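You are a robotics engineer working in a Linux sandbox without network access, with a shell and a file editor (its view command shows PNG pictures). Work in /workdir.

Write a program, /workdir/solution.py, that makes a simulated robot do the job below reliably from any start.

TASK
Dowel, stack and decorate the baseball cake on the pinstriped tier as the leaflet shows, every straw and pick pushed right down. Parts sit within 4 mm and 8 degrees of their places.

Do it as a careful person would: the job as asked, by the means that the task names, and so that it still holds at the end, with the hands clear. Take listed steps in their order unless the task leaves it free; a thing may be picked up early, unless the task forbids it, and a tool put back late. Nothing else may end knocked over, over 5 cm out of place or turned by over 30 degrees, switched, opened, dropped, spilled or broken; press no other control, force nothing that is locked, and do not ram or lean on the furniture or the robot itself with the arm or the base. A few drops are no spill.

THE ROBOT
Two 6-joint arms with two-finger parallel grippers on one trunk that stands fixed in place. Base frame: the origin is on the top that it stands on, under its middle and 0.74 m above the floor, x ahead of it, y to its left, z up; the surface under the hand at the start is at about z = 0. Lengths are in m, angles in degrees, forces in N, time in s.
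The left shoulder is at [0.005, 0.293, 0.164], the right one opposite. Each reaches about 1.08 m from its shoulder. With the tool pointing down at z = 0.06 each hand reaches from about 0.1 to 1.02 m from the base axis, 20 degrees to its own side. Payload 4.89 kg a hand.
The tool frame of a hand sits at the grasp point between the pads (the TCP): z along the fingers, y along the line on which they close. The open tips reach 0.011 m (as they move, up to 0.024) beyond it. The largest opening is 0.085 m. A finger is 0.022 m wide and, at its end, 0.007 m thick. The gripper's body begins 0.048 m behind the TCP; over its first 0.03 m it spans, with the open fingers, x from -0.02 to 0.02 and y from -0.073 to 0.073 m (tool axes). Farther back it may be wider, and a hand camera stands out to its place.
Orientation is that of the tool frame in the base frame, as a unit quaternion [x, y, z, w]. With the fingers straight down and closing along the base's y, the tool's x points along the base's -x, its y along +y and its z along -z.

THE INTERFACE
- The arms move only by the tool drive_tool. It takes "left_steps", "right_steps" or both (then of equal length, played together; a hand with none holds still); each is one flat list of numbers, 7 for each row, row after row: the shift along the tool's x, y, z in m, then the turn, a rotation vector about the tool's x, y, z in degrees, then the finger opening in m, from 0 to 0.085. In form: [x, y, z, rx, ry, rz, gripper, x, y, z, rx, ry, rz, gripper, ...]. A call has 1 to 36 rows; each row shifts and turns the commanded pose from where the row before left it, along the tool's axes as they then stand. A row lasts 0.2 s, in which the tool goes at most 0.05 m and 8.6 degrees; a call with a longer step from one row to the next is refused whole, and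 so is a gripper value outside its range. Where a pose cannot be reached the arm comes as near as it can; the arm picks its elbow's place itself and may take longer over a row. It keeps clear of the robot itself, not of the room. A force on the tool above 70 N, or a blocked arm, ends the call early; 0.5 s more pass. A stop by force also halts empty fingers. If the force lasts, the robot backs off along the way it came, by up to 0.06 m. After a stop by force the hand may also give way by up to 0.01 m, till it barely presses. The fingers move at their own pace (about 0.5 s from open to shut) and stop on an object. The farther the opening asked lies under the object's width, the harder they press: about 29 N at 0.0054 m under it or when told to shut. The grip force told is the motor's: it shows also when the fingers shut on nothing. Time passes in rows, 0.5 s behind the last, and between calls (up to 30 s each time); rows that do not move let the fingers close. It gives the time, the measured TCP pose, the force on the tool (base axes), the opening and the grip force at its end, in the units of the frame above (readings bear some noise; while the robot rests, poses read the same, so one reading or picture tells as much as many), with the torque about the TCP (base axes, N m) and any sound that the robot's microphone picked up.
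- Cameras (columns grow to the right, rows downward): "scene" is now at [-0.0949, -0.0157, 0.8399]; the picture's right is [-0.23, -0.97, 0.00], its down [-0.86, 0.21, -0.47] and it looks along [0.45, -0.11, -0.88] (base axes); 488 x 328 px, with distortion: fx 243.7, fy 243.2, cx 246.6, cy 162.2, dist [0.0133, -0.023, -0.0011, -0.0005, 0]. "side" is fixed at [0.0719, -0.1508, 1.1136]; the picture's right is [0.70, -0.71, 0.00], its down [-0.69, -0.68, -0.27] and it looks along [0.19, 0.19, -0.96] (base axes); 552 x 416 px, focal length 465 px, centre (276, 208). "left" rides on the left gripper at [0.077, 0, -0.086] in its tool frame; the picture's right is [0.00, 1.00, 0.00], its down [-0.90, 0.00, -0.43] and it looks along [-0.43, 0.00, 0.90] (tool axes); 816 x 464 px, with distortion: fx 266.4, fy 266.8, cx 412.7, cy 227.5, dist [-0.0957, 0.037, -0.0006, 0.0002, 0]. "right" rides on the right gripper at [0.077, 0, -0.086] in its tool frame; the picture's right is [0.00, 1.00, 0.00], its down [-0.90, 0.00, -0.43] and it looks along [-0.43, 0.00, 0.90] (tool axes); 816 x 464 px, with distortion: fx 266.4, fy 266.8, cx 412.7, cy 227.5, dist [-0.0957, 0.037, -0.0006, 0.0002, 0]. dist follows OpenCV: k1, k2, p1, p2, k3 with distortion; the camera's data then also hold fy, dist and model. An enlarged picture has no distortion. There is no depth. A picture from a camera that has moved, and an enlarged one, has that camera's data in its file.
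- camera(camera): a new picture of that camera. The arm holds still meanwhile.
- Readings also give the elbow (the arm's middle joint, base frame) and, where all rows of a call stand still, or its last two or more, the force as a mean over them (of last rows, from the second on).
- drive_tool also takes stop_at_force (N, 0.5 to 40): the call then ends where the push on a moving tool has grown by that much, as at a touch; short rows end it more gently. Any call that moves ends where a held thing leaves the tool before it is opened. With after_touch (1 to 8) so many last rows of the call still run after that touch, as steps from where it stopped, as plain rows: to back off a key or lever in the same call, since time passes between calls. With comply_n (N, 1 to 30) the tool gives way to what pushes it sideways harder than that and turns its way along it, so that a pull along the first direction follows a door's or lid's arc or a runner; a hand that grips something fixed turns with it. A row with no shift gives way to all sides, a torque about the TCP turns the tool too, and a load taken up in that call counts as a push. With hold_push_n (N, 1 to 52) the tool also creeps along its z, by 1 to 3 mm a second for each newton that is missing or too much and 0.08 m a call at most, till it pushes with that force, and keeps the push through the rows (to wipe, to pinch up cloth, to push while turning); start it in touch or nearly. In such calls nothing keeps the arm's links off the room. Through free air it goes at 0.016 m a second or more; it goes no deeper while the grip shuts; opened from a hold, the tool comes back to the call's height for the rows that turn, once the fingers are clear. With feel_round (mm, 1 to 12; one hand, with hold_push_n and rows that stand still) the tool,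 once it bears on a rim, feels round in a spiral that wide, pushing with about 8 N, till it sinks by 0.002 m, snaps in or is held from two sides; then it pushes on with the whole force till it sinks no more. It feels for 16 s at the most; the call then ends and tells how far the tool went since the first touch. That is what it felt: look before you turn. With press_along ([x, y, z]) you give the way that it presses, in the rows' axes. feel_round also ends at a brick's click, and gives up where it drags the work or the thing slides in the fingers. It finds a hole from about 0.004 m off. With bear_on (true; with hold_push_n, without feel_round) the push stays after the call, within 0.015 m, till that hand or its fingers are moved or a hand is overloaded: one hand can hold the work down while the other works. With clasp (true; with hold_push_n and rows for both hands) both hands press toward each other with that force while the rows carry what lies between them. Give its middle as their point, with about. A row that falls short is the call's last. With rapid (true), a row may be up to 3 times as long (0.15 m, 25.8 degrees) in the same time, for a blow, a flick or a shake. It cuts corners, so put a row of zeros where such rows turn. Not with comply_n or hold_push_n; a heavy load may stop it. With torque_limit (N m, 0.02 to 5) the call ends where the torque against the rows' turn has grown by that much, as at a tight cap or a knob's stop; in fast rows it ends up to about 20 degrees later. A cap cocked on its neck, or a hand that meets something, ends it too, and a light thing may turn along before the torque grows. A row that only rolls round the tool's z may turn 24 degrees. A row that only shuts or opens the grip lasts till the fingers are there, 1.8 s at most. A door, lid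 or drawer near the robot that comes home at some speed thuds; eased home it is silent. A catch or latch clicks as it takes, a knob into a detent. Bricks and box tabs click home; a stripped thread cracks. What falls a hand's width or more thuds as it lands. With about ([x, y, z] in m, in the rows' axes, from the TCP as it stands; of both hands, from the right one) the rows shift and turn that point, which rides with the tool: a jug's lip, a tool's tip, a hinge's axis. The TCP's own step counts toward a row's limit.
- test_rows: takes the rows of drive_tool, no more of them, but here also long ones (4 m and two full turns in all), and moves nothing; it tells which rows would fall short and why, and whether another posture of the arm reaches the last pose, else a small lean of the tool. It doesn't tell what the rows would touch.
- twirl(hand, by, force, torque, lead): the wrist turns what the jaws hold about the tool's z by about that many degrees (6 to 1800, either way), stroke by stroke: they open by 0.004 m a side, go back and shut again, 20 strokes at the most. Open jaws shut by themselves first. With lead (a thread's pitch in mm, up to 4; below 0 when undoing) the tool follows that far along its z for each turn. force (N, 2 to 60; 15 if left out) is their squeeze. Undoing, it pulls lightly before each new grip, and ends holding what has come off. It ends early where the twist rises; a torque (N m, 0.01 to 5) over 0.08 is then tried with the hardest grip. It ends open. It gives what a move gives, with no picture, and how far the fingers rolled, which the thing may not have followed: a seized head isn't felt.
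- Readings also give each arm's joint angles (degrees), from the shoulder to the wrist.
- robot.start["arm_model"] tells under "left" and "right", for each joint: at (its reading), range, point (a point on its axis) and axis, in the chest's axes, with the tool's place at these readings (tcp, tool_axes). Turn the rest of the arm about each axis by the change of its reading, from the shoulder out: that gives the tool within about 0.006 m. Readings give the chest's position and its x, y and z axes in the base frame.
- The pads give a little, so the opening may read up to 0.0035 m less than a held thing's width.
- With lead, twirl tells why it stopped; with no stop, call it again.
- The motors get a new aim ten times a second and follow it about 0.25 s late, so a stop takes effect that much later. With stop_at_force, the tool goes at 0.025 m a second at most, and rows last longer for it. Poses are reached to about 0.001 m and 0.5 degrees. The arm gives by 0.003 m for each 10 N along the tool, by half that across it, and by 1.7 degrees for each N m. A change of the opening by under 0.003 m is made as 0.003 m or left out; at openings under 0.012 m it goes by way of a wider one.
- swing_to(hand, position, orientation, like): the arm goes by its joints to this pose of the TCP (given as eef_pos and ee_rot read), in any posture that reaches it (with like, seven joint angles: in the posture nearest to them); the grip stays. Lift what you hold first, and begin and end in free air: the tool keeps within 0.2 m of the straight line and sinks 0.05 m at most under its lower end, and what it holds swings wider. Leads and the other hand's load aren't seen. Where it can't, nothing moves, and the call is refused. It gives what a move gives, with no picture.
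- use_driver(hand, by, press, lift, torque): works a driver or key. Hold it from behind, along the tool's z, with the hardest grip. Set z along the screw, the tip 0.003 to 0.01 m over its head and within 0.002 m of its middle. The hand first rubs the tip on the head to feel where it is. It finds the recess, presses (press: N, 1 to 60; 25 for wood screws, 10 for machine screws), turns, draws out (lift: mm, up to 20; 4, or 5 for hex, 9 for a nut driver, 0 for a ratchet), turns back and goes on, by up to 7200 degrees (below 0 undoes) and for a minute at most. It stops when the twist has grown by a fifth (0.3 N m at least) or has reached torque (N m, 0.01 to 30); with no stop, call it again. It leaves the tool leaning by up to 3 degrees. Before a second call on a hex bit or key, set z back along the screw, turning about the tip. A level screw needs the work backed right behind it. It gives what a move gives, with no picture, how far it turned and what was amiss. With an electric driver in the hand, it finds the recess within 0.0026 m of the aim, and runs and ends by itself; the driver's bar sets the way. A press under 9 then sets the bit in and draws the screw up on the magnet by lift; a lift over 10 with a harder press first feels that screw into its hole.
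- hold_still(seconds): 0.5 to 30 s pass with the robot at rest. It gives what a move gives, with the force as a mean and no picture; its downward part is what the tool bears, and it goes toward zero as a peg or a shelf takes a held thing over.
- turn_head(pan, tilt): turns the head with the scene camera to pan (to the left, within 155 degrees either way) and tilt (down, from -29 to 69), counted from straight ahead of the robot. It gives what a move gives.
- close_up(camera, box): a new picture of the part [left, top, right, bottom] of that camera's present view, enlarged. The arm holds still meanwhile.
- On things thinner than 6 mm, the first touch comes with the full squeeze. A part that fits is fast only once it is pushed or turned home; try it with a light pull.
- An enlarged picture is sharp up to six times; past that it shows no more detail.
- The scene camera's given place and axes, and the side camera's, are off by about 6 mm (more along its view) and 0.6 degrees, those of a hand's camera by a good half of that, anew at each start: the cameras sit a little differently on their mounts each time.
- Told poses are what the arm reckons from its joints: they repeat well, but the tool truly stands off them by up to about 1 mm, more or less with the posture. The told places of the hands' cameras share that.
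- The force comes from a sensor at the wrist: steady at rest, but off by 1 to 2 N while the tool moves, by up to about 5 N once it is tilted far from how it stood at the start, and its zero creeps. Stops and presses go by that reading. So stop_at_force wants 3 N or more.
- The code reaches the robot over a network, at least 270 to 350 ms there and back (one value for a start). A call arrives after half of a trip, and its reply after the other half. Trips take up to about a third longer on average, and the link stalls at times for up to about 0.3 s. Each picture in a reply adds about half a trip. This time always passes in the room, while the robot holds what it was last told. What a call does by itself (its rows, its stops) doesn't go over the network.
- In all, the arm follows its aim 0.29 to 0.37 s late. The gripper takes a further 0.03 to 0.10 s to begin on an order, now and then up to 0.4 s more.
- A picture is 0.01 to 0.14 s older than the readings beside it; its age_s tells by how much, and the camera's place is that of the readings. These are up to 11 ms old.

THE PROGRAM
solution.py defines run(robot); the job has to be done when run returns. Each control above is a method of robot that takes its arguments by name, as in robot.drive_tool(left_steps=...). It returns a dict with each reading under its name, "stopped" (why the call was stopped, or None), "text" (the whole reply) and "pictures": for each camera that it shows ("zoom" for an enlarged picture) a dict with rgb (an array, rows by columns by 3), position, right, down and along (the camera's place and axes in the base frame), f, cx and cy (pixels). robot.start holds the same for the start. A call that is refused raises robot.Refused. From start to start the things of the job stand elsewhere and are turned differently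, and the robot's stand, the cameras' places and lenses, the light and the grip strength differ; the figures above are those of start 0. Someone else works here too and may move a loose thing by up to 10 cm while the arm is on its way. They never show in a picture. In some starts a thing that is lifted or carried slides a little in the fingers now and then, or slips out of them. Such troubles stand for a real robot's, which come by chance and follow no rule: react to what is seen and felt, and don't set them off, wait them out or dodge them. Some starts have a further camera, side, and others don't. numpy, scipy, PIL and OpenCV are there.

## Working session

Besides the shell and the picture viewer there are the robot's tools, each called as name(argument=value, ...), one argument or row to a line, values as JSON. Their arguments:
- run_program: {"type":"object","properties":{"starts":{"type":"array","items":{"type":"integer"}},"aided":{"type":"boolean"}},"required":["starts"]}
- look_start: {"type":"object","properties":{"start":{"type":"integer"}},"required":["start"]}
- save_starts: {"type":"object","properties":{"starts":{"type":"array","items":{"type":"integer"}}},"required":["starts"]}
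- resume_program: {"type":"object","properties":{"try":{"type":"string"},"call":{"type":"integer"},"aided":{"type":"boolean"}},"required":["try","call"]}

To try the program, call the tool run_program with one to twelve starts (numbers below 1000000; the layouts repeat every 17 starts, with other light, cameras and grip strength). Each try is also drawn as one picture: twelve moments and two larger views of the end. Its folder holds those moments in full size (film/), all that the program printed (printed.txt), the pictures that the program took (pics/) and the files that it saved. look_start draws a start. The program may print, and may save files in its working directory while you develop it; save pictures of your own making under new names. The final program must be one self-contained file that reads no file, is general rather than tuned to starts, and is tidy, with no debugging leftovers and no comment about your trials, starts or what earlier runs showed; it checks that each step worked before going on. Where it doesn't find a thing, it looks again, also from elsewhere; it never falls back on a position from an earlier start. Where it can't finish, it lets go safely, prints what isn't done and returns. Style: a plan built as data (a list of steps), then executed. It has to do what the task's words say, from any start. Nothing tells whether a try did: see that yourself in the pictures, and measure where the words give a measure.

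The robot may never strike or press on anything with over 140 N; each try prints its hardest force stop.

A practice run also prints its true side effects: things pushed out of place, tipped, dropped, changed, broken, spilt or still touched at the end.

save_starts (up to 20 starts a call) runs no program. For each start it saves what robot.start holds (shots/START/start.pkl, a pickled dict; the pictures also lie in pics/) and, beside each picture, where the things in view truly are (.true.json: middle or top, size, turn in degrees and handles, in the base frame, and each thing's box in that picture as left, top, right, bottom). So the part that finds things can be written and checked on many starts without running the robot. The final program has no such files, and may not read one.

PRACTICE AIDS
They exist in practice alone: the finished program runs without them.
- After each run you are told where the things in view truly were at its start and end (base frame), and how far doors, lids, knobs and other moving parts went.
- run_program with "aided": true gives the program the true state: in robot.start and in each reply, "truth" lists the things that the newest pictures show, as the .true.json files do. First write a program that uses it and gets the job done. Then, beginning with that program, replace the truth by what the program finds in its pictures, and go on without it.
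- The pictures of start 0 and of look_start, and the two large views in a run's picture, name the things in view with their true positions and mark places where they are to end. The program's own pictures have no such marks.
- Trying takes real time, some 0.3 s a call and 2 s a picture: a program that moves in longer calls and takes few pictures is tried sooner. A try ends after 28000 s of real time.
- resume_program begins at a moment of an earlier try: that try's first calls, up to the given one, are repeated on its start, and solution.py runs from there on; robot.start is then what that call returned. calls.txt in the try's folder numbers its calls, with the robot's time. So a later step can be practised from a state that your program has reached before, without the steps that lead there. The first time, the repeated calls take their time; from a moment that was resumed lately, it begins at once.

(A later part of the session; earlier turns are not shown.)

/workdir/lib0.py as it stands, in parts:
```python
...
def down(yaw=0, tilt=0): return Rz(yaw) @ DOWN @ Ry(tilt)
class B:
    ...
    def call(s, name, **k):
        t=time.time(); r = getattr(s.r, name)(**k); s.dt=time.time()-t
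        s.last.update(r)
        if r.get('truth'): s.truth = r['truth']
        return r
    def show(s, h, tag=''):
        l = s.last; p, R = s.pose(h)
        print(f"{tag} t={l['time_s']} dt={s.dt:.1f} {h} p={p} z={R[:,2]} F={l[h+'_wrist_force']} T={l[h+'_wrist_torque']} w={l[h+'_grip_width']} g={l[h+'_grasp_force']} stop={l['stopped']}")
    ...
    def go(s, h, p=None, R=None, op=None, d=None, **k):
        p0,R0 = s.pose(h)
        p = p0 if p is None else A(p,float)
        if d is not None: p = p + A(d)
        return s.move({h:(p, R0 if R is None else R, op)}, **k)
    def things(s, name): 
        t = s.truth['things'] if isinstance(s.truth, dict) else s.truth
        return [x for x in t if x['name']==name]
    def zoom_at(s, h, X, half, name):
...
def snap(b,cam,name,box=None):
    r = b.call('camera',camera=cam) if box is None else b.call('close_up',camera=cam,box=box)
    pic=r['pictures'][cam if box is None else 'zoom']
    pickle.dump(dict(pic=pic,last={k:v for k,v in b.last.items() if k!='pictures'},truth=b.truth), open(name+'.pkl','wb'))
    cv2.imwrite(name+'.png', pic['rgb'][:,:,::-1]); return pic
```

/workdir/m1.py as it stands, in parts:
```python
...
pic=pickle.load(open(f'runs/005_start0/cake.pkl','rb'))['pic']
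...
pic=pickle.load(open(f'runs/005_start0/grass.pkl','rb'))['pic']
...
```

run_program(
  starts=[1],
  aided=true,
)

```text
start 1: the program ran to its end; ended at 32 s after 15 calls; force stops 0; side effects: none; picture: runs/012_start1/film.png
truly, at the start (base frame, m): pinstriped tier middle [0.329, -0.012, 0.054], turned -91.0 degrees; grass tier middle [0.416, 0.222, 0.031], turned -84.0 degrees; baseball tier middle [0.577, -0.231, 0.039], turned -160.0 degrees; long dowel straw middle [0.234, 0.173, 0.067], turned 93.0 degrees; long dowel straw middle [0.276, 0.267, 0.067], turned 93.0 degrees; long dowel straw middle [0.278, 0.221, 0.067], turned 93.0 degrees; long dowel straw middle [0.28, 0.175, 0.067], turned 93.0 degrees; short dowel straw middle [0.228, 0.311, 0.049], turned 93.0 degrees; short dowel straw middle [0.23, 0.265, 0.049], turned 93.0 degrees; short dowel straw middle [0.232, 0.219, 0.049], turned 93.0 degrees; centre rod middle [0.274, 0.313, 0.099], turned 93.0 degrees; bat candle middle [0.266, -0.213, 0.063], turned 61.0 degrees; bat candle middle [0.244, -0.253, 0.063], turned 61.0 degrees; bat candle middle [0.221, -0.294, 0.063], turned 61.0 degrees; bat candle middle [0.199, -0.334, 0.063], turned 61.0 degrees; bat candle middle [0.284, -0.275, 0.063], turned 61.0 degrees
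truly, at the end (base frame, m): pinstriped tier middle [0.329, -0.012, 0.054], turned -91.0 degrees; grass tier middle [0.416, 0.222, 0.031], turned -84.0 degrees; baseball tier middle [0.577, -0.231, 0.039], turned -160.0 degrees; long dowel straw middle [0.234, 0.173, 0.067], turned 93.0 degrees; long dowel straw middle [0.276, 0.267, 0.067], turned 93.0 degrees; long dowel straw middle [0.278, 0.221, 0.067], turned 93.0 degrees; long dowel straw middle [0.28, 0.175, 0.067], turned 93.0 degrees; short dowel straw middle [0.228, 0.311, 0.049], turned 93.0 degrees; short dowel straw middle [0.23, 0.265, 0.049], turned 93.0 degrees; short dowel straw middle [0.232, 0.219, 0.049], turned 93.0 degrees; centre rod middle [0.274, 0.313, 0.099], turned 93.0 degrees; bat candle middle [0.266, -0.213, 0.063], turned 61.0 degrees; bat candle middle [0.244, -0.253, 0.063], turned 61.0 degrees; bat candle middle [0.221, -0.294, 0.063], turned 61.0 degrees; bat candle middle [0.199, -0.334, 0.063], turned 61.0 degrees; bat candle middle [0.284, -0.275, 0.063], turned 61.0 degrees
.01] w=0.0851 g=0.1 stop=None
 t=9.0 dt=4.2 left p=[0.4202 0.1503 0.4304] z=[-0.0004 -0.9014 -0.4329] F=[-4.1, -0.6, -1.2] T=[-0.09, -0.28, 0.51] w=0.0851 g=0.2 stop=None
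 t=12.8 dt=3.5 right p=[ 0.4204 -0.2503  0.3993] z=[-0.    -0.002 -1.   ] F=[0.0, -0.1, 0.0] T=[0.03, -0.02, -0.01] w=0.0851 g=0.2 stop=None
 t=17.2 dt=3.4 right p=[ 0.4204 -0.2501  0.3994] z=[ 0. -0. -1.] F=[-0.2, -0.2, -0.1] T=[0.04, -0.04, -0.01] w=0.0244 g=0.0 stop=None
 t=19.8 dt=1.8 right p=[ 0.4204 -0.2501  0.3994] z=[ 0. -0. -1.] F=[-0.2, -0.2, 0.0] T=[0.04, -0.04, 0.0] w=0.0851 g=0.1 stop=None
 t=23.7 dt=3.7 right p=[ 0.4206 -0.2502  0.4   ] z=[-0.4237 -0.002  -0.9058] F=[-0.2, 0.5, 1.6] T=[-0.05, -0.11, 0.02] w=0.0851 g=0.0 stop=None
 t=27.7 dt=3.6 left p=[0.4204 0.1997 0.4297] z=[-0.4198  0.0004 -0.9076] F=[-0.3, 0.2, -1.7] T=[-0.01, 0.07, 0.03] w=0.0851 g=0.1 stop=None
 t=31.4 dt=2.5 left p=[0.3995 0.1003 0.3607] z=[-0.8878 -0.1545 -0.4336] F=[-0.7, 0.7, -5.1] T=[-0.19, 0.6, 0.1] w=0.0851 g=0.0 stop=None
............................................................................................................................................................................................................................................................................................................................................................................................................................................................................................................................................................................................................................................................................................................................................................................................................................................................................................................................................................................................................................................................................................................................................................................................................................................................................................................................................................................................................................................................................................................................................................
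```

```bash
cd /workdir; d=$(ls -d runs/* | tail -1); echo $d; grep -v '^\.\.\.' $d/printed.txt | cut -c1-100,140-250; cat > tile.py <<'E'
import cv2,numpy as np,sys
def tile(files,out='v/a.png',cols=2,size=(816,460)):
    ims=[cv2.resize(cv2.imread(f),size,interpolation=cv2.INTER_AREA) if isinstance(f,str) else cv2.resize(f,size,interpolation=cv2.INTER_AREA) for f in files]
    while len(ims)%cols: ims.append(ims[0]*0)
    cv2.imwrite(out,np.vstack([np.hstack(ims[i:i+cols]) for i in range(0,len(ims),cols)]))
if __name__=='__main__':
    d=sys.argv[1]; tile([f'{d}/{n}.png' for n in sys.argv[2:]])
E
python3 tile.py $d g_side g_front25 g_front85 mast sr sl
```

```text
runs/012_start1
 t=1.9 dt=1.8 left p=[0.4196 0.25   0.42  ] z=[ 0.002  0.002 -1.   ] F=[0.1, -0.1, -0.4] T=[0.0, 0.0
 t=5.2 dt=3.0 right p=[ 0.4203 -0.2498  0.3998] z=[ 0.0028  0.0028 -1.    ] F=[-0.1, 0.7, -0.3] T=[-=None
 t=9.0 dt=4.2 left p=[0.4202 0.1503 0.4304] z=[-0.0004 -0.9014 -0.4329] F=[-4.1, -0.6, -1.2] T=[-0.0e
 t=12.8 dt=3.5 right p=[ 0.4204 -0.2503  0.3993] z=[-0.    -0.002 -1.   ] F=[0.0, -0.1, 0.0] T=[0.03e
 t=17.2 dt=3.4 right p=[ 0.4204 -0.2501  0.3994] z=[ 0. -0. -1.] F=[-0.2, -0.2, -0.1] T=[0.04, -0.04
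 t=19.8 dt=1.8 right p=[ 0.4204 -0.2501  0.3994] z=[ 0. -0. -1.] F=[-0.2, -0.2, 0.0] T=[0.04, -0.04,
 t=23.7 dt=3.7 right p=[ 0.4206 -0.2502  0.4   ] z=[-0.4237 -0.002  -0.9058] F=[-0.2, 0.5, 1.6] T=[-None
 t=27.7 dt=3.6 left p=[0.4204 0.1997 0.4297] z=[-0.4198  0.0004 -0.9076] F=[-0.3, 0.2, -1.7] T=[-0.0
 t=31.4 dt=2.5 left p=[0.3995 0.1003 0.3607] z=[-0.8878 -0.1545 -0.4336] F=[-0.7, 0.7, -5.1] T=[-0.1
```

View /workdir/v/a.png

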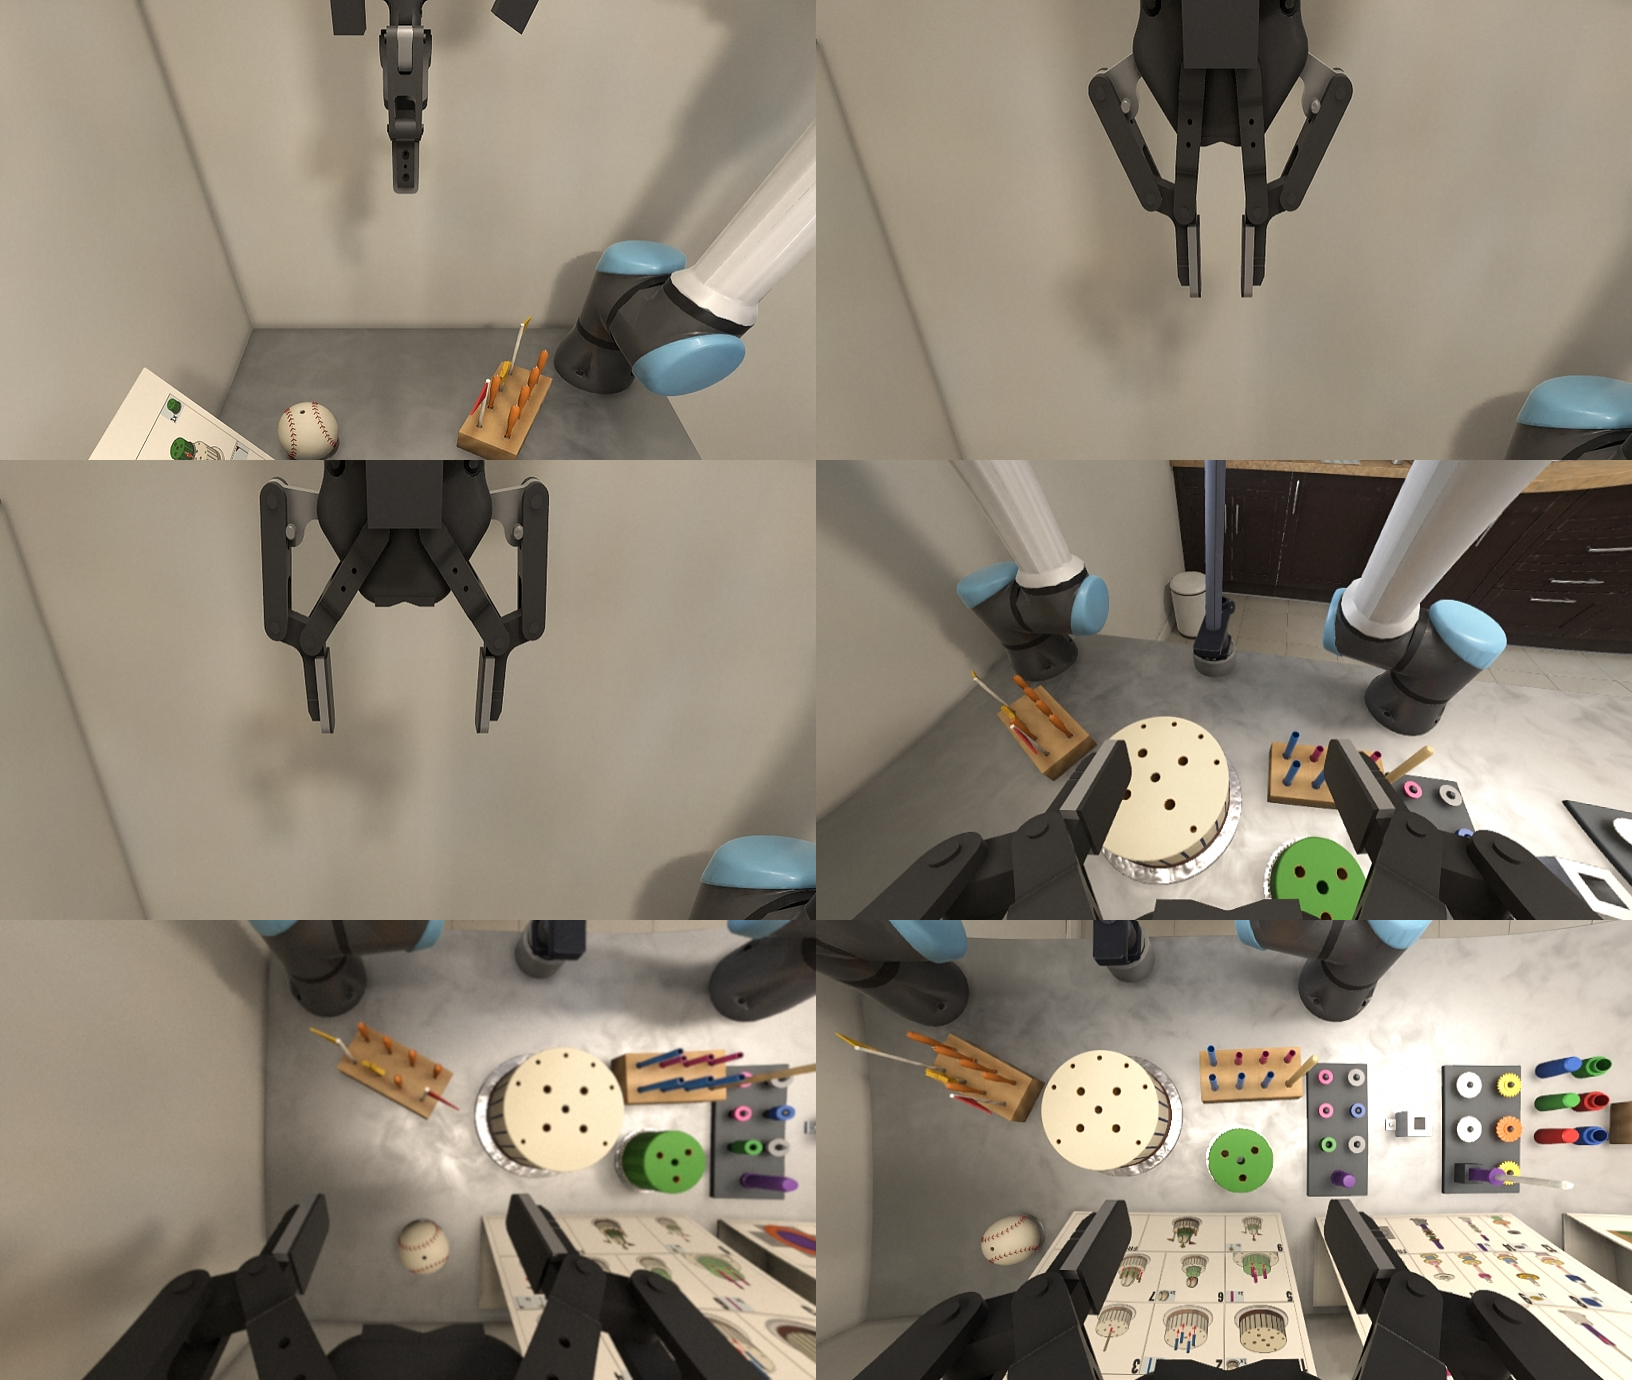

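```bash
cd /workdir; cat > cam.py <<'E'
import pickle,cv2,numpy as np
from scipy.spatial.transform import Rotation as Rot
np.set_printoptions(precision=4,suppress=True,linewidth=160)
def rays(pic,uv):
    uv=np.atleast_2d(uv).astype(float)
    if 'dist' in pic:
        K=np.array([[pic['f'],0,pic['cx']],[0,pic['fy'],pic['cy']],[0,0,1]])
        xy=cv2.undistortPointsIter(uv[:,None],K,pic['dist'],None,None,(3,50,1e-9))[:,0]
    else: xy=(uv-[pic['cx'],pic['cy']])/pic['f']
    return xy[:,:1]*pic['right']+xy[:,1:]*pic['down']+pic['along']
def back(pic,uv,val,ax=2):
    d=rays(pic,uv); return pic['position']+d*((val-pic['position'][ax])/d[:,ax])[:,None]
def load(d,n): return pickle.load(open(f'{d}/{n}.pkl','rb'))
E
python3 -c "
from cam import *
D='runs/012_start1'
def tool(d,uv,off=0):
    P=back(d['pic'],uv,-0.25+off,1); return P-[0.4204,-0.25,0.3994]
d=load(D,'g_side'); print('side',tool(d,[[333,35],[366,35],[331,0],[492,12],[522,34],[538,0],[394,193],[417,193],[379,35],[432,35]]))
for n,pts in (('g_front25',[[374,297],[385,297],[362,285],[360,222],[333,210],[272,88],[285,68],[317,45],[385,143],[368,68],[441,68]]),('g_front85',[[322,272],[333,272],[309,259],[302,187],[266,175],[260,35],[270,18],[375,145],[367,68],[442,68]])):
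    d=load(D,n); print(n,tool(d,pts))
d=load(D,'sr'); print('wall',back(d['pic'],[[268,60],[264,150],[265,290],[330,95],[538,56],[520,40],[562,35]],0))
d=load(D,'sl'); print('leaflet foot',back(d['pic'],[[256,292],[486,292]],0), 'tray',back(d['pic'],[[492,144],[551,144],[492,275],[552,275]],0.012))
d=load(D,'mast'); print('mast',back(d['pic'],[[390,5],[410,5],[392,165],[406,165],[378,193],[415,195],[378,205],[419,205],[398,215]],0.0,1)[[0]] ,back(d['pic'],[[390,5],[410,5],[392,165],[406,165],[378,193],[415,195],[378,205],[419,205],[398,215]],-0.02,0))
"
cat > e7.py <<'E'
def run(robot):
    b = B(robot)
    b.go('left',[0.42,0.25,0.42],down(0))
    b.go('right',[0.42,-0.25,0.32],down(0),op=0.012)
    b.go('left',[0.42,0.15,0.43],down(90,64.4),tail=2)
    snap(b,'left','g_side',[250,100,570,280])
    b.go('right',R=down(-90),tail=2)
    snap(b,'left','g_back',[250,100,570,280])
    b.go('right',[0.5,-0.25,0.4],down(0,25))
    b.go('left',[0.3,0.3,0.4],down(0))
    b.go('left',[0.25,0.25,0.45],down(40,80),tail=2)
    snap(b,'left','mast')
    b.go('left',[0.25,0.2,0.3],down(40,50),tail=2)
    snap(b,'left','mast2')
    print('.'*1500)
E
cat lib0.py e7.py > solution.py
```

```text
side [[ 0.0604  0.      0.085 ]
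 [ 0.0347  0.      0.085 ]
 [ 0.0593  0.      0.1037]
 [-0.0615  0.      0.0977]
 [-0.0868  0.      0.0857]
 [-0.0947 -0.      0.1039]
 [ 0.0157  0.     -0.028 ]
 [-0.0072  0.     -0.0279]
 [ 0.0246  0.      0.085 ]
 [-0.0168  0.      0.0851]]
g_front25 [[ 0.0232  0.     -0.0255]
 [ 0.0162 -0.     -0.0254]
 [ 0.0304  0.     -0.0186]
 [ 0.0298  0.      0.0146]
 [ 0.0451  0.      0.0204]
 [ 0.0719  0.      0.0726]
 [ 0.0641  0.      0.0801]
 [ 0.047   0.      0.0884]
 [ 0.0143  0.      0.0506]
 [ 0.0221  0.      0.0802]
 [-0.0148  0.      0.0802]]
g_front85 [[ 0.0547  0.     -0.0115]
 [ 0.0479  0.     -0.0115]
 [ 0.0619  0.     -0.0045]
 [ 0.0617  0.      0.0311]
 [ 0.0811  0.      0.0366]
 [ 0.0746  0.      0.0919]
 [ 0.0687  0.      0.0977]
 [ 0.0197  0.      0.0498]
 [ 0.0226  0.      0.0802]
 [-0.0153  0.      0.0802]]
wall [[ 0.0535 -0.5454  0.    ]
 [ 0.237  -0.548   0.    ]
 [ 0.5144 -0.5452  0.    ]
 [ 0.1293 -0.4163  0.    ]
 [ 0.0461 -0.0032  0.    ]
 [ 0.0139 -0.0391  0.    ]
 [ 0.0011  0.0469  0.    ]]
leaflet foot [[ 0.5296 -0.1311  0.    ]
 [ 0.526   0.3505  0.    ]] tray [[0.2258 0.3589 0.012 ]
 [0.2234 0.4814 0.012 ]
 [0.4885 0.3589 0.012 ]
 [0.4901 0.4838 0.012 ]]
mast [[ 0.0055 -0.      0.3896]] [[-0.02   -0.0063  0.3851]
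 [-0.02    0.023   0.3859]
 [-0.02   -0.0195  0.0952]
 [-0.02    0.0123  0.0994]
 [-0.02   -0.0611  0.0026]
 [-0.02    0.0331  0.0114]
 [-0.02   -0.0656 -0.0417]
 [-0.02    0.0437 -0.0219]
 [-0.02   -0.0128 -0.0711]]
```

run_program(
  starts=[1],
)

```text
start 1: the program ran to its end; ended at 27 s after 12 calls; force stops 0; side effects: none; picture: runs/013_start1/film.png
truly, at the start (base frame, m): pinstriped tier middle [0.329, -0.012, 0.054], turned -91.0 degrees; grass tier middle [0.416, 0.222, 0.031], turned -84.0 degrees; baseball tier middle [0.577, -0.231, 0.039], turned -160.0 degrees; long dowel straw middle [0.234, 0.173, 0.067], turned 93.0 degrees; long dowel straw middle [0.276, 0.267, 0.067], turned 93.0 degrees; long dowel straw middle [0.278, 0.221, 0.067], turned 93.0 degrees; long dowel straw middle [0.28, 0.175, 0.067], turned 93.0 degrees; short dowel straw middle [0.228, 0.311, 0.049], turned 93.0 degrees; short dowel straw middle [0.23, 0.265, 0.049], turned 93.0 degrees; short dowel straw middle [0.232, 0.219, 0.049], turned 93.0 degrees; centre rod middle [0.274, 0.313, 0.099], turned 93.0 degrees; bat candle middle [0.266, -0.213, 0.063], turned 61.0 degrees; bat candle middle [0.244, -0.253, 0.063], turned 61.0 degrees; bat candle middle [0.221, -0.294, 0.063], turned 61.0 degrees; bat candle middle [0.199, -0.334, 0.063], turned 61.0 degrees; bat candle middle [0.284, -0.275, 0.063], turned 61.0 degrees
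truly, at the end (base frame, m): pinstriped tier middle [0.329, -0.012, 0.054], turned -91.0 degrees; grass tier middle [0.416, 0.222, 0.031], turned -84.0 degrees; baseball tier middle [0.577, -0.231, 0.039], turned -160.0 degrees; long dowel straw middle [0.234, 0.173, 0.067], turned 93.0 degrees; long dowel straw middle [0.276, 0.267, 0.067], turned 93.0 degrees; long dowel straw middle [0.278, 0.221, 0.067], turned 93.0 degrees; long dowel straw middle [0.28, 0.175, 0.067], turned 93.0 degrees; short dowel straw middle [0.228, 0.311, 0.049], turned 93.0 degrees; short dowel straw middle [0.23, 0.265, 0.049], turned 93.0 degrees; short dowel straw middle [0.232, 0.219, 0.049], turned 93.0 degrees; centre rod middle [0.274, 0.313, 0.099], turned 93.0 degrees; bat candle middle [0.266, -0.213, 0.063], turned 61.0 degrees; bat candle middle [0.244, -0.253, 0.063], turned 61.0 degrees; bat candle middle [0.221, -0.294, 0.063], turned 61.0 degrees; bat candle middle [0.199, -0.334, 0.063], turned 61.0 degrees; bat candle middle [0.284, -0.275, 0.063], turned 61.0 degrees
1 g=0.1 stop=None
 t=3.6 dt=1.5 right p=[ 0.4194 -0.2504  0.3199] z=[ 0.002  0.004 -1.   ] F=[0.4, 0.2, -0.3] T=[0.01, 0.07, -0.01] w=0.012 g=0.1 stop=None
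 t=7.8 dt=3.6 left p=[0.4204 0.1504 0.4302] z=[ 0.0008 -0.9009 -0.434 ] F=[-4.1, -0.5, -1.3] T=[-0.12, -0.27, 0.48] w=0.0851 g=0.0 stop=None
 t=12.1 dt=3.6 right p=[ 0.4198 -0.2498  0.3195] z=[-0.0028  0.     -1.    ] F=[0.4, 0.5, 0.2] T=[-0.05, 0.06, -0.01] w=0.012 g=0.0 stop=None
 t=16.1 dt=3.3 right p=[ 0.4999 -0.2492  0.4001] z=[-0.4219 -0.0033 -0.9066] F=[-0.3, 0.9, 1.3] T=[-0.1, -0.13, 0.06] w=0.012 g=0.2 stop=None
 t=19.9 dt=5.0 left p=[0.3003 0.2995 0.3991] z=[-0.002 -0.004 -1.   ] F=[-0.2, -0.3, 0.3] T=[0.07, -0.04, 0.01] w=0.0851 g=0.0 stop=None
 t=23.4 dt=4.1 left p=[0.2501 0.2504 0.4503] z=[-0.7543 -0.6315 -0.1795] F=[-3.2, 0.2, -5.3] T=[-0.48, 0.47, 0.29] w=0.0851 g=0.0 stop=None
 t=26.2 dt=2.0 left p=[0.2491 0.1994 0.3001] z=[-0.5889 -0.4939 -0.6397] F=[-2.0, -0.2, -2.6] T=[-0.17, 0.04, 0.12] w=0.0851 g=0.1 stop=None
............................................................................................................................................................................................................................................................................................................................................................................................................................................................................................................................................................................................................................................................................................................................................................................................................................................................................................................................................................................................................................................................................................................................................................................................................................................................................................................................................................................................................................................................................................................................................................
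```

```bash
cd /workdir; d=$(ls -d runs/* | tail -1); echo $d; grep -v '^\.\.\.' $d/printed.txt | cut -c1-80;python3 tile.py $d g_side g_back mast mast2
```

```text
runs/013_start1
 t=1.8 dt=1.8 left p=[0.4195 0.2501 0.4201] z=[ 0.002  0.002 -1.   ] F=[0.5, 0.0
 t=3.6 dt=1.5 right p=[ 0.4194 -0.2504  0.3199] z=[ 0.002  0.004 -1.   ] F=[0.4,
 t=7.8 dt=3.6 left p=[0.4204 0.1504 0.4302] z=[ 0.0008 -0.9009 -0.434 ] F=[-4.1,
 t=12.1 dt=3.6 right p=[ 0.4198 -0.2498  0.3195] z=[-0.0028  0.     -1.    ] F=[
 t=16.1 dt=3.3 right p=[ 0.4999 -0.2492  0.4001] z=[-0.4219 -0.0033 -0.9066] F=[
 t=19.9 dt=5.0 left p=[0.3003 0.2995 0.3991] z=[-0.002 -0.004 -1.   ] F=[-0.2, -
 t=23.4 dt=4.1 left p=[0.2501 0.2504 0.4503] z=[-0.7543 -0.6315 -0.1795] F=[-3.2
 t=26.2 dt=2.0 left p=[0.2491 0.1994 0.3001] z=[-0.5889 -0.4939 -0.6397] F=[-2.0
```

View /workdir/v/a.png

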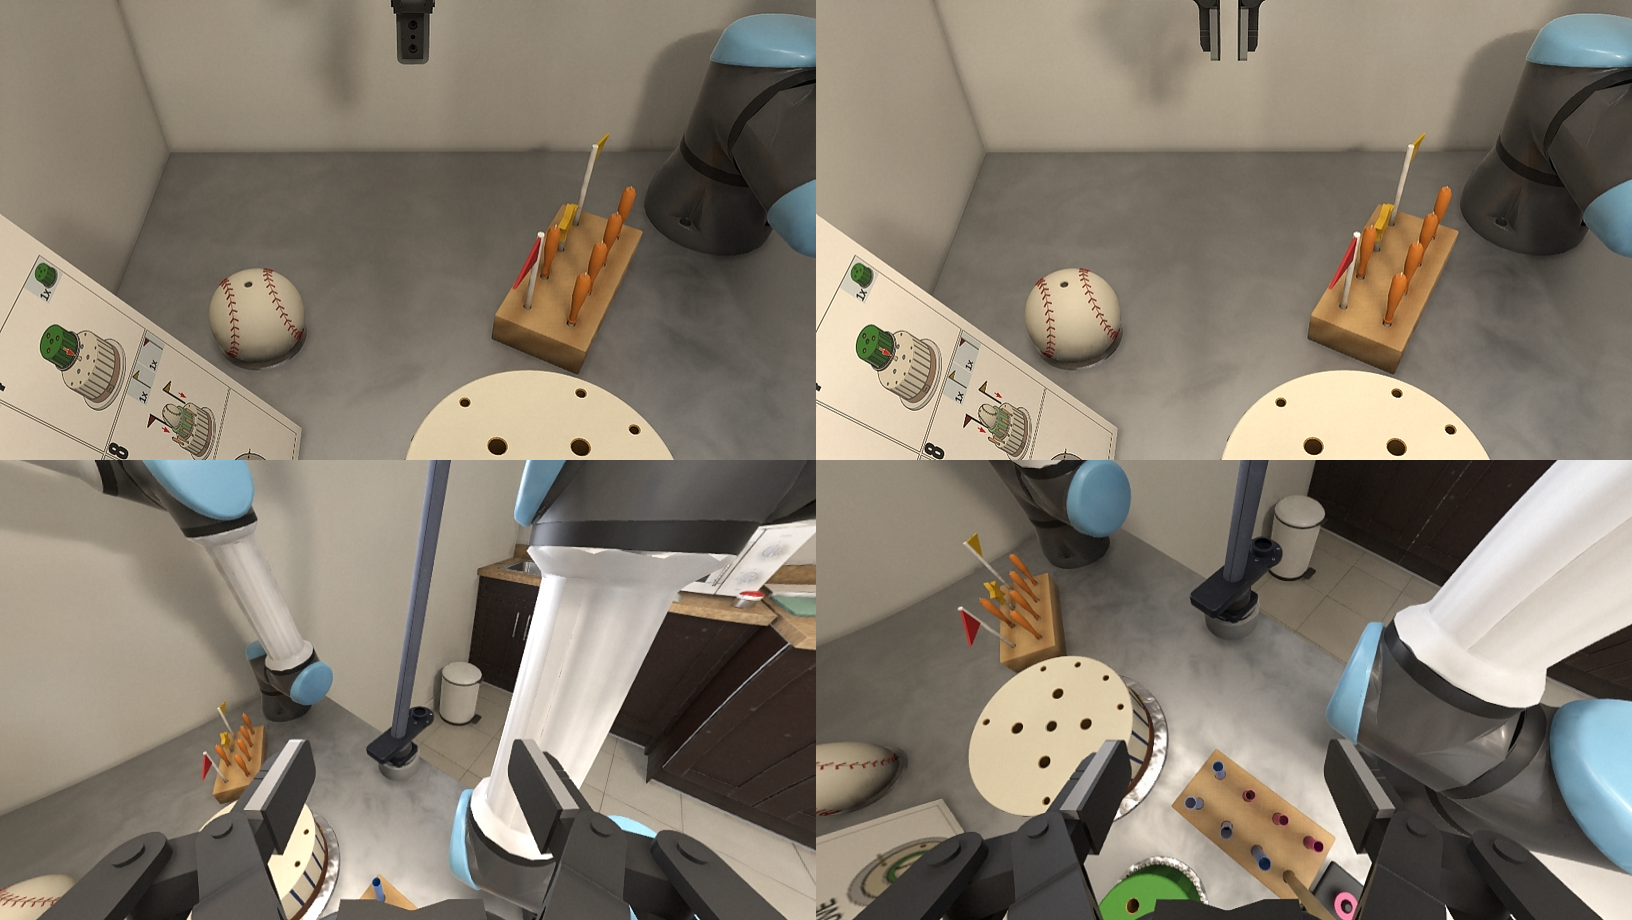

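```bash
cd /workdir; cat > e8.py <<'E'
def extra(r): return [l for l in r['text'].split('\n') if not l.startswith(('left_','right_','chest','head','time','left joints','right joints'))]
def run(robot):
    b = B(robot); h='left'
    b.go(h,[0.398+0.02,0.171+0.035,0.13],down(0),op=0)
    b.go(h,[0.398+0.02,0.171+0.035,0.092],down(0),tail=2)
    for F in (5,7,9,11,13,15,18,22):
        r=b.call('drive_tool',left_steps=[0,0,0,0,0,0,0]*10,hold_push_n=F); b.show(h,str(F))
        b.call('close_up',camera='side',box=[240,110,320,180]); print(extra(r), b.things('grass tier'))
    b.go(h,d=[0,0,0.1])
    b.zoom_at(h,[0.398,0.171,0.06],80,'g')
    h='right'
    b.go(h,[0.427,-0.385,0.12],down(0))
    b.go(h,[0.427,-0.385,0.07],down(0))
    r=b.go(h,d=[0,0,-0.02],step=0.002,stop_at_force=3)
    for op in (0.079,0.076,0.073,0.070):
        r=b.go(h,op=op,tail=3)
        b.call('close_up',camera='right',box=[240,110,560,380]); print(extra(r), b.things('baseball tier'))
    b.go(h,op=0.085); b.go(h,d=[0,0,0.05])
    print('.'*1500)
E
cat lib0.py e8.py > solution.py
```

```text
(no output)
```

run_program(
  starts=[0],
  aided=true,
)

```text
start 0: the program ran to its end; ended at 52 s after 33 calls; force stops 0; side effects: tier grass broken; picture: runs/014_start0/film.png
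truly, at the start (base frame, m): pinstriped tier middle [0.359, -0.081, 0.054], turned -88.0 degrees; grass tier middle [0.398, 0.171, 0.031], turned -90.0 degrees; baseball tier middle [0.427, -0.385, 0.039], turned -58.0 degrees; long dowel straw middle [0.157, 0.104, 0.067], turned 93.0 degrees; long dowel straw middle [0.197, 0.199, 0.067], turned 93.0 degrees; long dowel straw middle [0.2, 0.153, 0.067], turned 93.0 degrees; long dowel straw middle [0.203, 0.107, 0.067], turned 93.0 degrees; short dowel straw middle [0.148, 0.242, 0.049], turned 93.0 degrees; short dowel straw middle [0.151, 0.196, 0.049], turned 93.0 degrees; short dowel straw middle [0.154, 0.15, 0.049], turned 93.0 degrees; centre rod middle [0.194, 0.245, 0.099], turned 93.0 degrees; bat candle middle [0.159, -0.284, 0.063], turned 118.0 degrees; bat candle middle [0.181, -0.325, 0.063], turned 118.0 degrees; bat candle middle [0.202, -0.365, 0.063], turned 118.0 degrees; bat candle middle [0.224, -0.406, 0.063], turned 118.0 degrees; bat candle middle [0.221, -0.303, 0.063], turned 118.0 degrees
truly, at the end (base frame, m): pinstriped tier middle [0.359, -0.081, 0.054], turned -88.0 degrees; grass tier middle [0.398, 0.171, 0.027], turned -90.0 degrees; baseball tier middle [0.427, -0.386, 0.039], turned -57.0 degrees; long dowel straw middle [0.157, 0.104, 0.067], turned 93.0 degrees; long dowel straw middle [0.197, 0.199, 0.067], turned 93.0 degrees; long dowel straw middle [0.2, 0.153, 0.067], turned 93.0 degrees; long dowel straw middle [0.203, 0.107, 0.067], turned 93.0 degrees; short dowel straw middle [0.148, 0.242, 0.049], turned 93.0 degrees; short dowel straw middle [0.151, 0.196, 0.049], turned 93.0 degrees; short dowel straw middle [0.154, 0.15, 0.049], turned 93.0 degrees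; centre rod middle [0.194, 0.245, 0.099], turned 93.0 degrees; bat candle middle [0.162, -0.284, 0.063], turned 118.0 degrees; bat candle middle [0.181, -0.324, 0.063], turned 118.0 degrees; bat candle middle [0.203, -0.365, 0.063], turned 118.0 degrees; bat candle middle [0.224, -0.406, 0.063], turned 118.0 degrees; bat candle middle [0.222, -0.303, 0.063], turned 118.0 degrees
'baseball tier', 'centre': [0.427, -0.385, 0.039], 'size': [0.094, 0.094, 0.078], 'yaw': -57.0, 'tilt': 0, 'foot_top_z': [0.0, 0.078]}]
 t=45.6 dt=3.9 right p=[ 0.4282 -0.3857  0.0608] z=[ 0.004 -0.    -1.   ] F=[-1.5, -0.6, 4.0] T=[0.18, -0.03, 0.01] w=0.0768 g=17.0 stop=None
[] [{'name': 'baseball tier', 'centre': [0.427, -0.386, 0.039], 'size': [0.094, 0.094, 0.078], 'yaw': -57.0, 'tilt': 0, 'foot_top_z': [0.0, 0.078]}]
 t=48.4 dt=4.3 right p=[ 0.4283 -0.3856  0.0612] z=[ 0.002  0.002 -1.   ] F=[-1.8, -0.9, 6.6] T=[0.32, -0.02, 0.04] w=0.0747 g=17.8 stop=None
[] [{'name': 'baseball tier', 'centre': [0.427, -0.386, 0.039], 'size': [0.094, 0.094, 0.078], 'yaw': -57.0, 'tilt': 0, 'foot_top_z': [0.0, 0.078]}]
 t=50.5 dt=3.3 right p=[ 0.4283 -0.3857  0.0612] z=[ 0.002  0.004 -1.   ] F=[-0.4, -0.3, 0.2] T=[0.05, -0.06, 0.02] w=0.0852 g=0.1 stop=None
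 t=51.8 dt=2.5 right p=[ 0.427  -0.3855  0.1096] z=[ 0.002  0.002 -1.   ] F=[0.7, -0.6, 0.0] T=[0.08, 0.11, -0.02] w=0.0852 g=0.0 stop=None
............................................................................................................................................................................................................................................................................................................................................................................................................................................................................................................................................................................................................................................................................................................................................................................................................................................................................................................................................................................................................................................................................................................................................................................................................................................................................................................................................................................................................................................................................................................................................................
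```

```bash
cd /workdir; d=$(ls -d runs/* | tail -1); echo $d; grep -v '^\.\.\.' $d/printed.txt | sed 's/z=\[[^]]*\]//; s/T=\[[^]]*\]//; s/.name.: //' | cut -c1-170; cat $d/calls.txt | tr '\n' ';'
```

```text
runs/014_start0
 t=2.4 dt=2.0 left p=[0.4183 0.2056 0.1296]  F=[0.1, -0.4, -0.3]  w=0.0 g=21.6 stop=None
 t=3.9 dt=1.0 left p=[0.4181 0.2064 0.0924]  F=[0.2, 0.2, 0.1]  w=0.0 g=21.4 stop=None
5 t=6.8 dt=3.6 left p=[0.4181 0.2066 0.0837]  F=[-1.5, 0.5, 3.7]  w=0.0 g=19.2 stop=None
[] [{'grass tier', 'centre': [0.398, 0.171, 0.03], 'size': [0.132, 0.132, 0.062], 'yaw': -90.0, 'tilt': 0, 'foot_top_z': [-0.001, 0.061]}]
7 t=10.1 dt=4.6 left p=[0.4185 0.2065 0.0823]  F=[-2.4, 0.4, 6.5]  w=0.0 g=19.1 stop=None
[] [{'grass tier', 'centre': [0.398, 0.171, 0.029], 'size': [0.132, 0.132, 0.062], 'yaw': -90.0, 'tilt': 0, 'foot_top_z': [-0.002, 0.06]}]
9 t=13.3 dt=4.1 left p=[0.4186 0.2064 0.0818]  F=[-2.9, 0.6, 8.9]  w=0.0 g=18.4 stop=None
[] [{'grass tier', 'centre': [0.398, 0.171, 0.029], 'size': [0.132, 0.132, 0.062], 'yaw': -90.0, 'tilt': 0, 'foot_top_z': [-0.002, 0.06]}]
11 t=16.6 dt=4.0 left p=[0.4185 0.2064 0.0816]  F=[-2.8, 0.5, 10.7]  w=0.0 g=18.6 stop=None
[] [{'grass tier', 'centre': [0.398, 0.171, 0.029], 'size': [0.132, 0.132, 0.062], 'yaw': -90.0, 'tilt': 0, 'foot_top_z': [-0.002, 0.06]}]
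13 t=19.9 dt=4.1 left p=[0.4185 0.2064 0.0813]  F=[-3.3, 0.9, 12.1]  w=0.0 g=18.9 stop=None
[] [{'grass tier', 'centre': [0.398, 0.171, 0.029], 'size': [0.132, 0.132, 0.062], 'yaw': -90.0, 'tilt': 0, 'foot_top_z': [-0.002, 0.06]}]
15 t=23.2 dt=3.8 left p=[0.4187 0.2064 0.0808]  F=[-3.8, 1.1, 14.5]  w=0.0 g=19.3 stop=None
[] [{'grass tier', 'centre': [0.398, 0.171, 0.028], 'size': [0.132, 0.132, 0.062], 'yaw': -90.0, 'tilt': 0, 'foot_top_z': [-0.003, 0.059]}]
18 t=26.5 dt=3.9 left p=[0.4185 0.2064 0.0779]  F=[-4.5, 1.0, 16.6]  w=0.0 g=19.2 stop=None
[] [{'grass tier', 'centre': [0.398, 0.171, 0.027], 'size': [0.132, 0.132, 0.062], 'yaw': -90.0, 'tilt': 0, 'foot_top_z': [-0.004, 0.058]}]
22 t=29.8 dt=4.0 left p=[0.4181 0.2063 0.0736]  F=[-5.3, 1.1, 19.4]  w=0.0 g=19.1 stop=None
[] [{'grass tier', 'centre': [0.398, 0.171, 0.025], 'size': [0.132, 0.132, 0.062], 'yaw': -90.0, 'tilt': 0, 'foot_top_z': [-0.006, 0.056]}]
 t=31.7 dt=1.8 left p=[0.4176 0.2064 0.167 ]  F=[0.4, -0.1, -0.1]  w=0.0 g=21.4 stop=None
 t=34.6 dt=2.3 right p=[ 0.4261 -0.3847  0.1201]  F=[-0.9, 0.0, 0.3]  w=0.0852 g=0.1 stop=None
 t=35.9 dt=2.0 right p=[ 0.4282 -0.3851  0.0704]  F=[-0.6, -0.4, 0.2]  w=0.0852 g=0.1 stop=None
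 t=38.3 dt=3.4 right p=[ 0.4279 -0.385   0.0592]  F=[-0.3, -0.4, 0.6]  w=0.0852 g=0.1 stop=stopped in row 8 (right hand): the force on the tool changed by as much as was 
 t=41.0 dt=5.1 right p=[ 0.428  -0.3856  0.0599]  F=[-1.8, -0.4, 2.4]  w=0.0807 g=7.6 stop=None
[] [{'baseball tier', 'centre': [0.426, -0.385, 0.039], 'size': [0.094, 0.094, 0.078], 'yaw': -58.0, 'tilt': 0, 'foot_top_z': [0.0, 0.078]}]
 t=43.3 dt=3.6 right p=[ 0.4282 -0.3856  0.0603]  F=[-1.3, 0.0, 2.8]  w=0.0792 g=13.9 stop=None
[] [{'baseball tier', 'centre': [0.427, -0.385, 0.039], 'size': [0.094, 0.094, 0.078], 'yaw': -57.0, 'tilt': 0, 'foot_top_z': [0.0, 0.078]}]
 t=45.6 dt=3.9 right p=[ 0.4282 -0.3857  0.0608]  F=[-1.5, -0.6, 4.0]  w=0.0768 g=17.0 stop=None
[] [{'baseball tier', 'centre': [0.427, -0.386, 0.039], 'size': [0.094, 0.094, 0.078], 'yaw': -57.0, 'tilt': 0, 'foot_top_z': [0.0, 0.078]}]
 t=48.4 dt=4.3 right p=[ 0.4283 -0.3856  0.0612]  F=[-1.8, -0.9, 6.6]  w=0.0747 g=17.8 stop=None
[] [{'baseball tier', 'centre': [0.427, -0.386, 0.039], 'size': [0.094, 0.094, 0.078], 'yaw': -57.0, 'tilt': 0, 'foot_top_z': [0.0, 0.078]}]
 t=50.5 dt=3.3 right p=[ 0.4283 -0.3857  0.0612]  F=[-0.4, -0.3, 0.2]  w=0.0852 g=0.1 stop=None
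 t=51.8 dt=2.5 right p=[ 0.427  -0.3855  0.1096]  F=[0.7, -0.6, 0.0]  w=0.0852 g=0.0 stop=None
1 2.4 s drive_tool;2 3.9 s drive_tool;3 6.8 s drive_tool;4 7.0 s close_up;5 10.1 s drive_tool;6 10.3 s close_up;7 13.3 s drive_tool;8 13.6 s close_up;9 16.6 s drive_tool;10 16.9 s close_up;11 19.9 s drive_tool;12 20.2 s close_up;13 23.2 s drive_tool;14 23.5 s close_up;15 26.5 s drive_tool;16 26.8 s close_up;17 29.8 s drive_tool;18 30.1 s close_up;19 31.7 s drive_tool;20 32.0 s close_up;21 34.6 s drive_tool;22 35.9 s drive_tool;23 38.3 s drive_tool;24 41.0 s drive_tool;25 41.3 s close_up;26 43.3 s drive_tool;27 43.6 s close_up;28 45.6 s drive_tool;29 45.9 s close_up;30 48.4 s drive_tool;31 48.6 s close_up;32 50.5 s drive_tool;33 51.8 s drive_tool;
```

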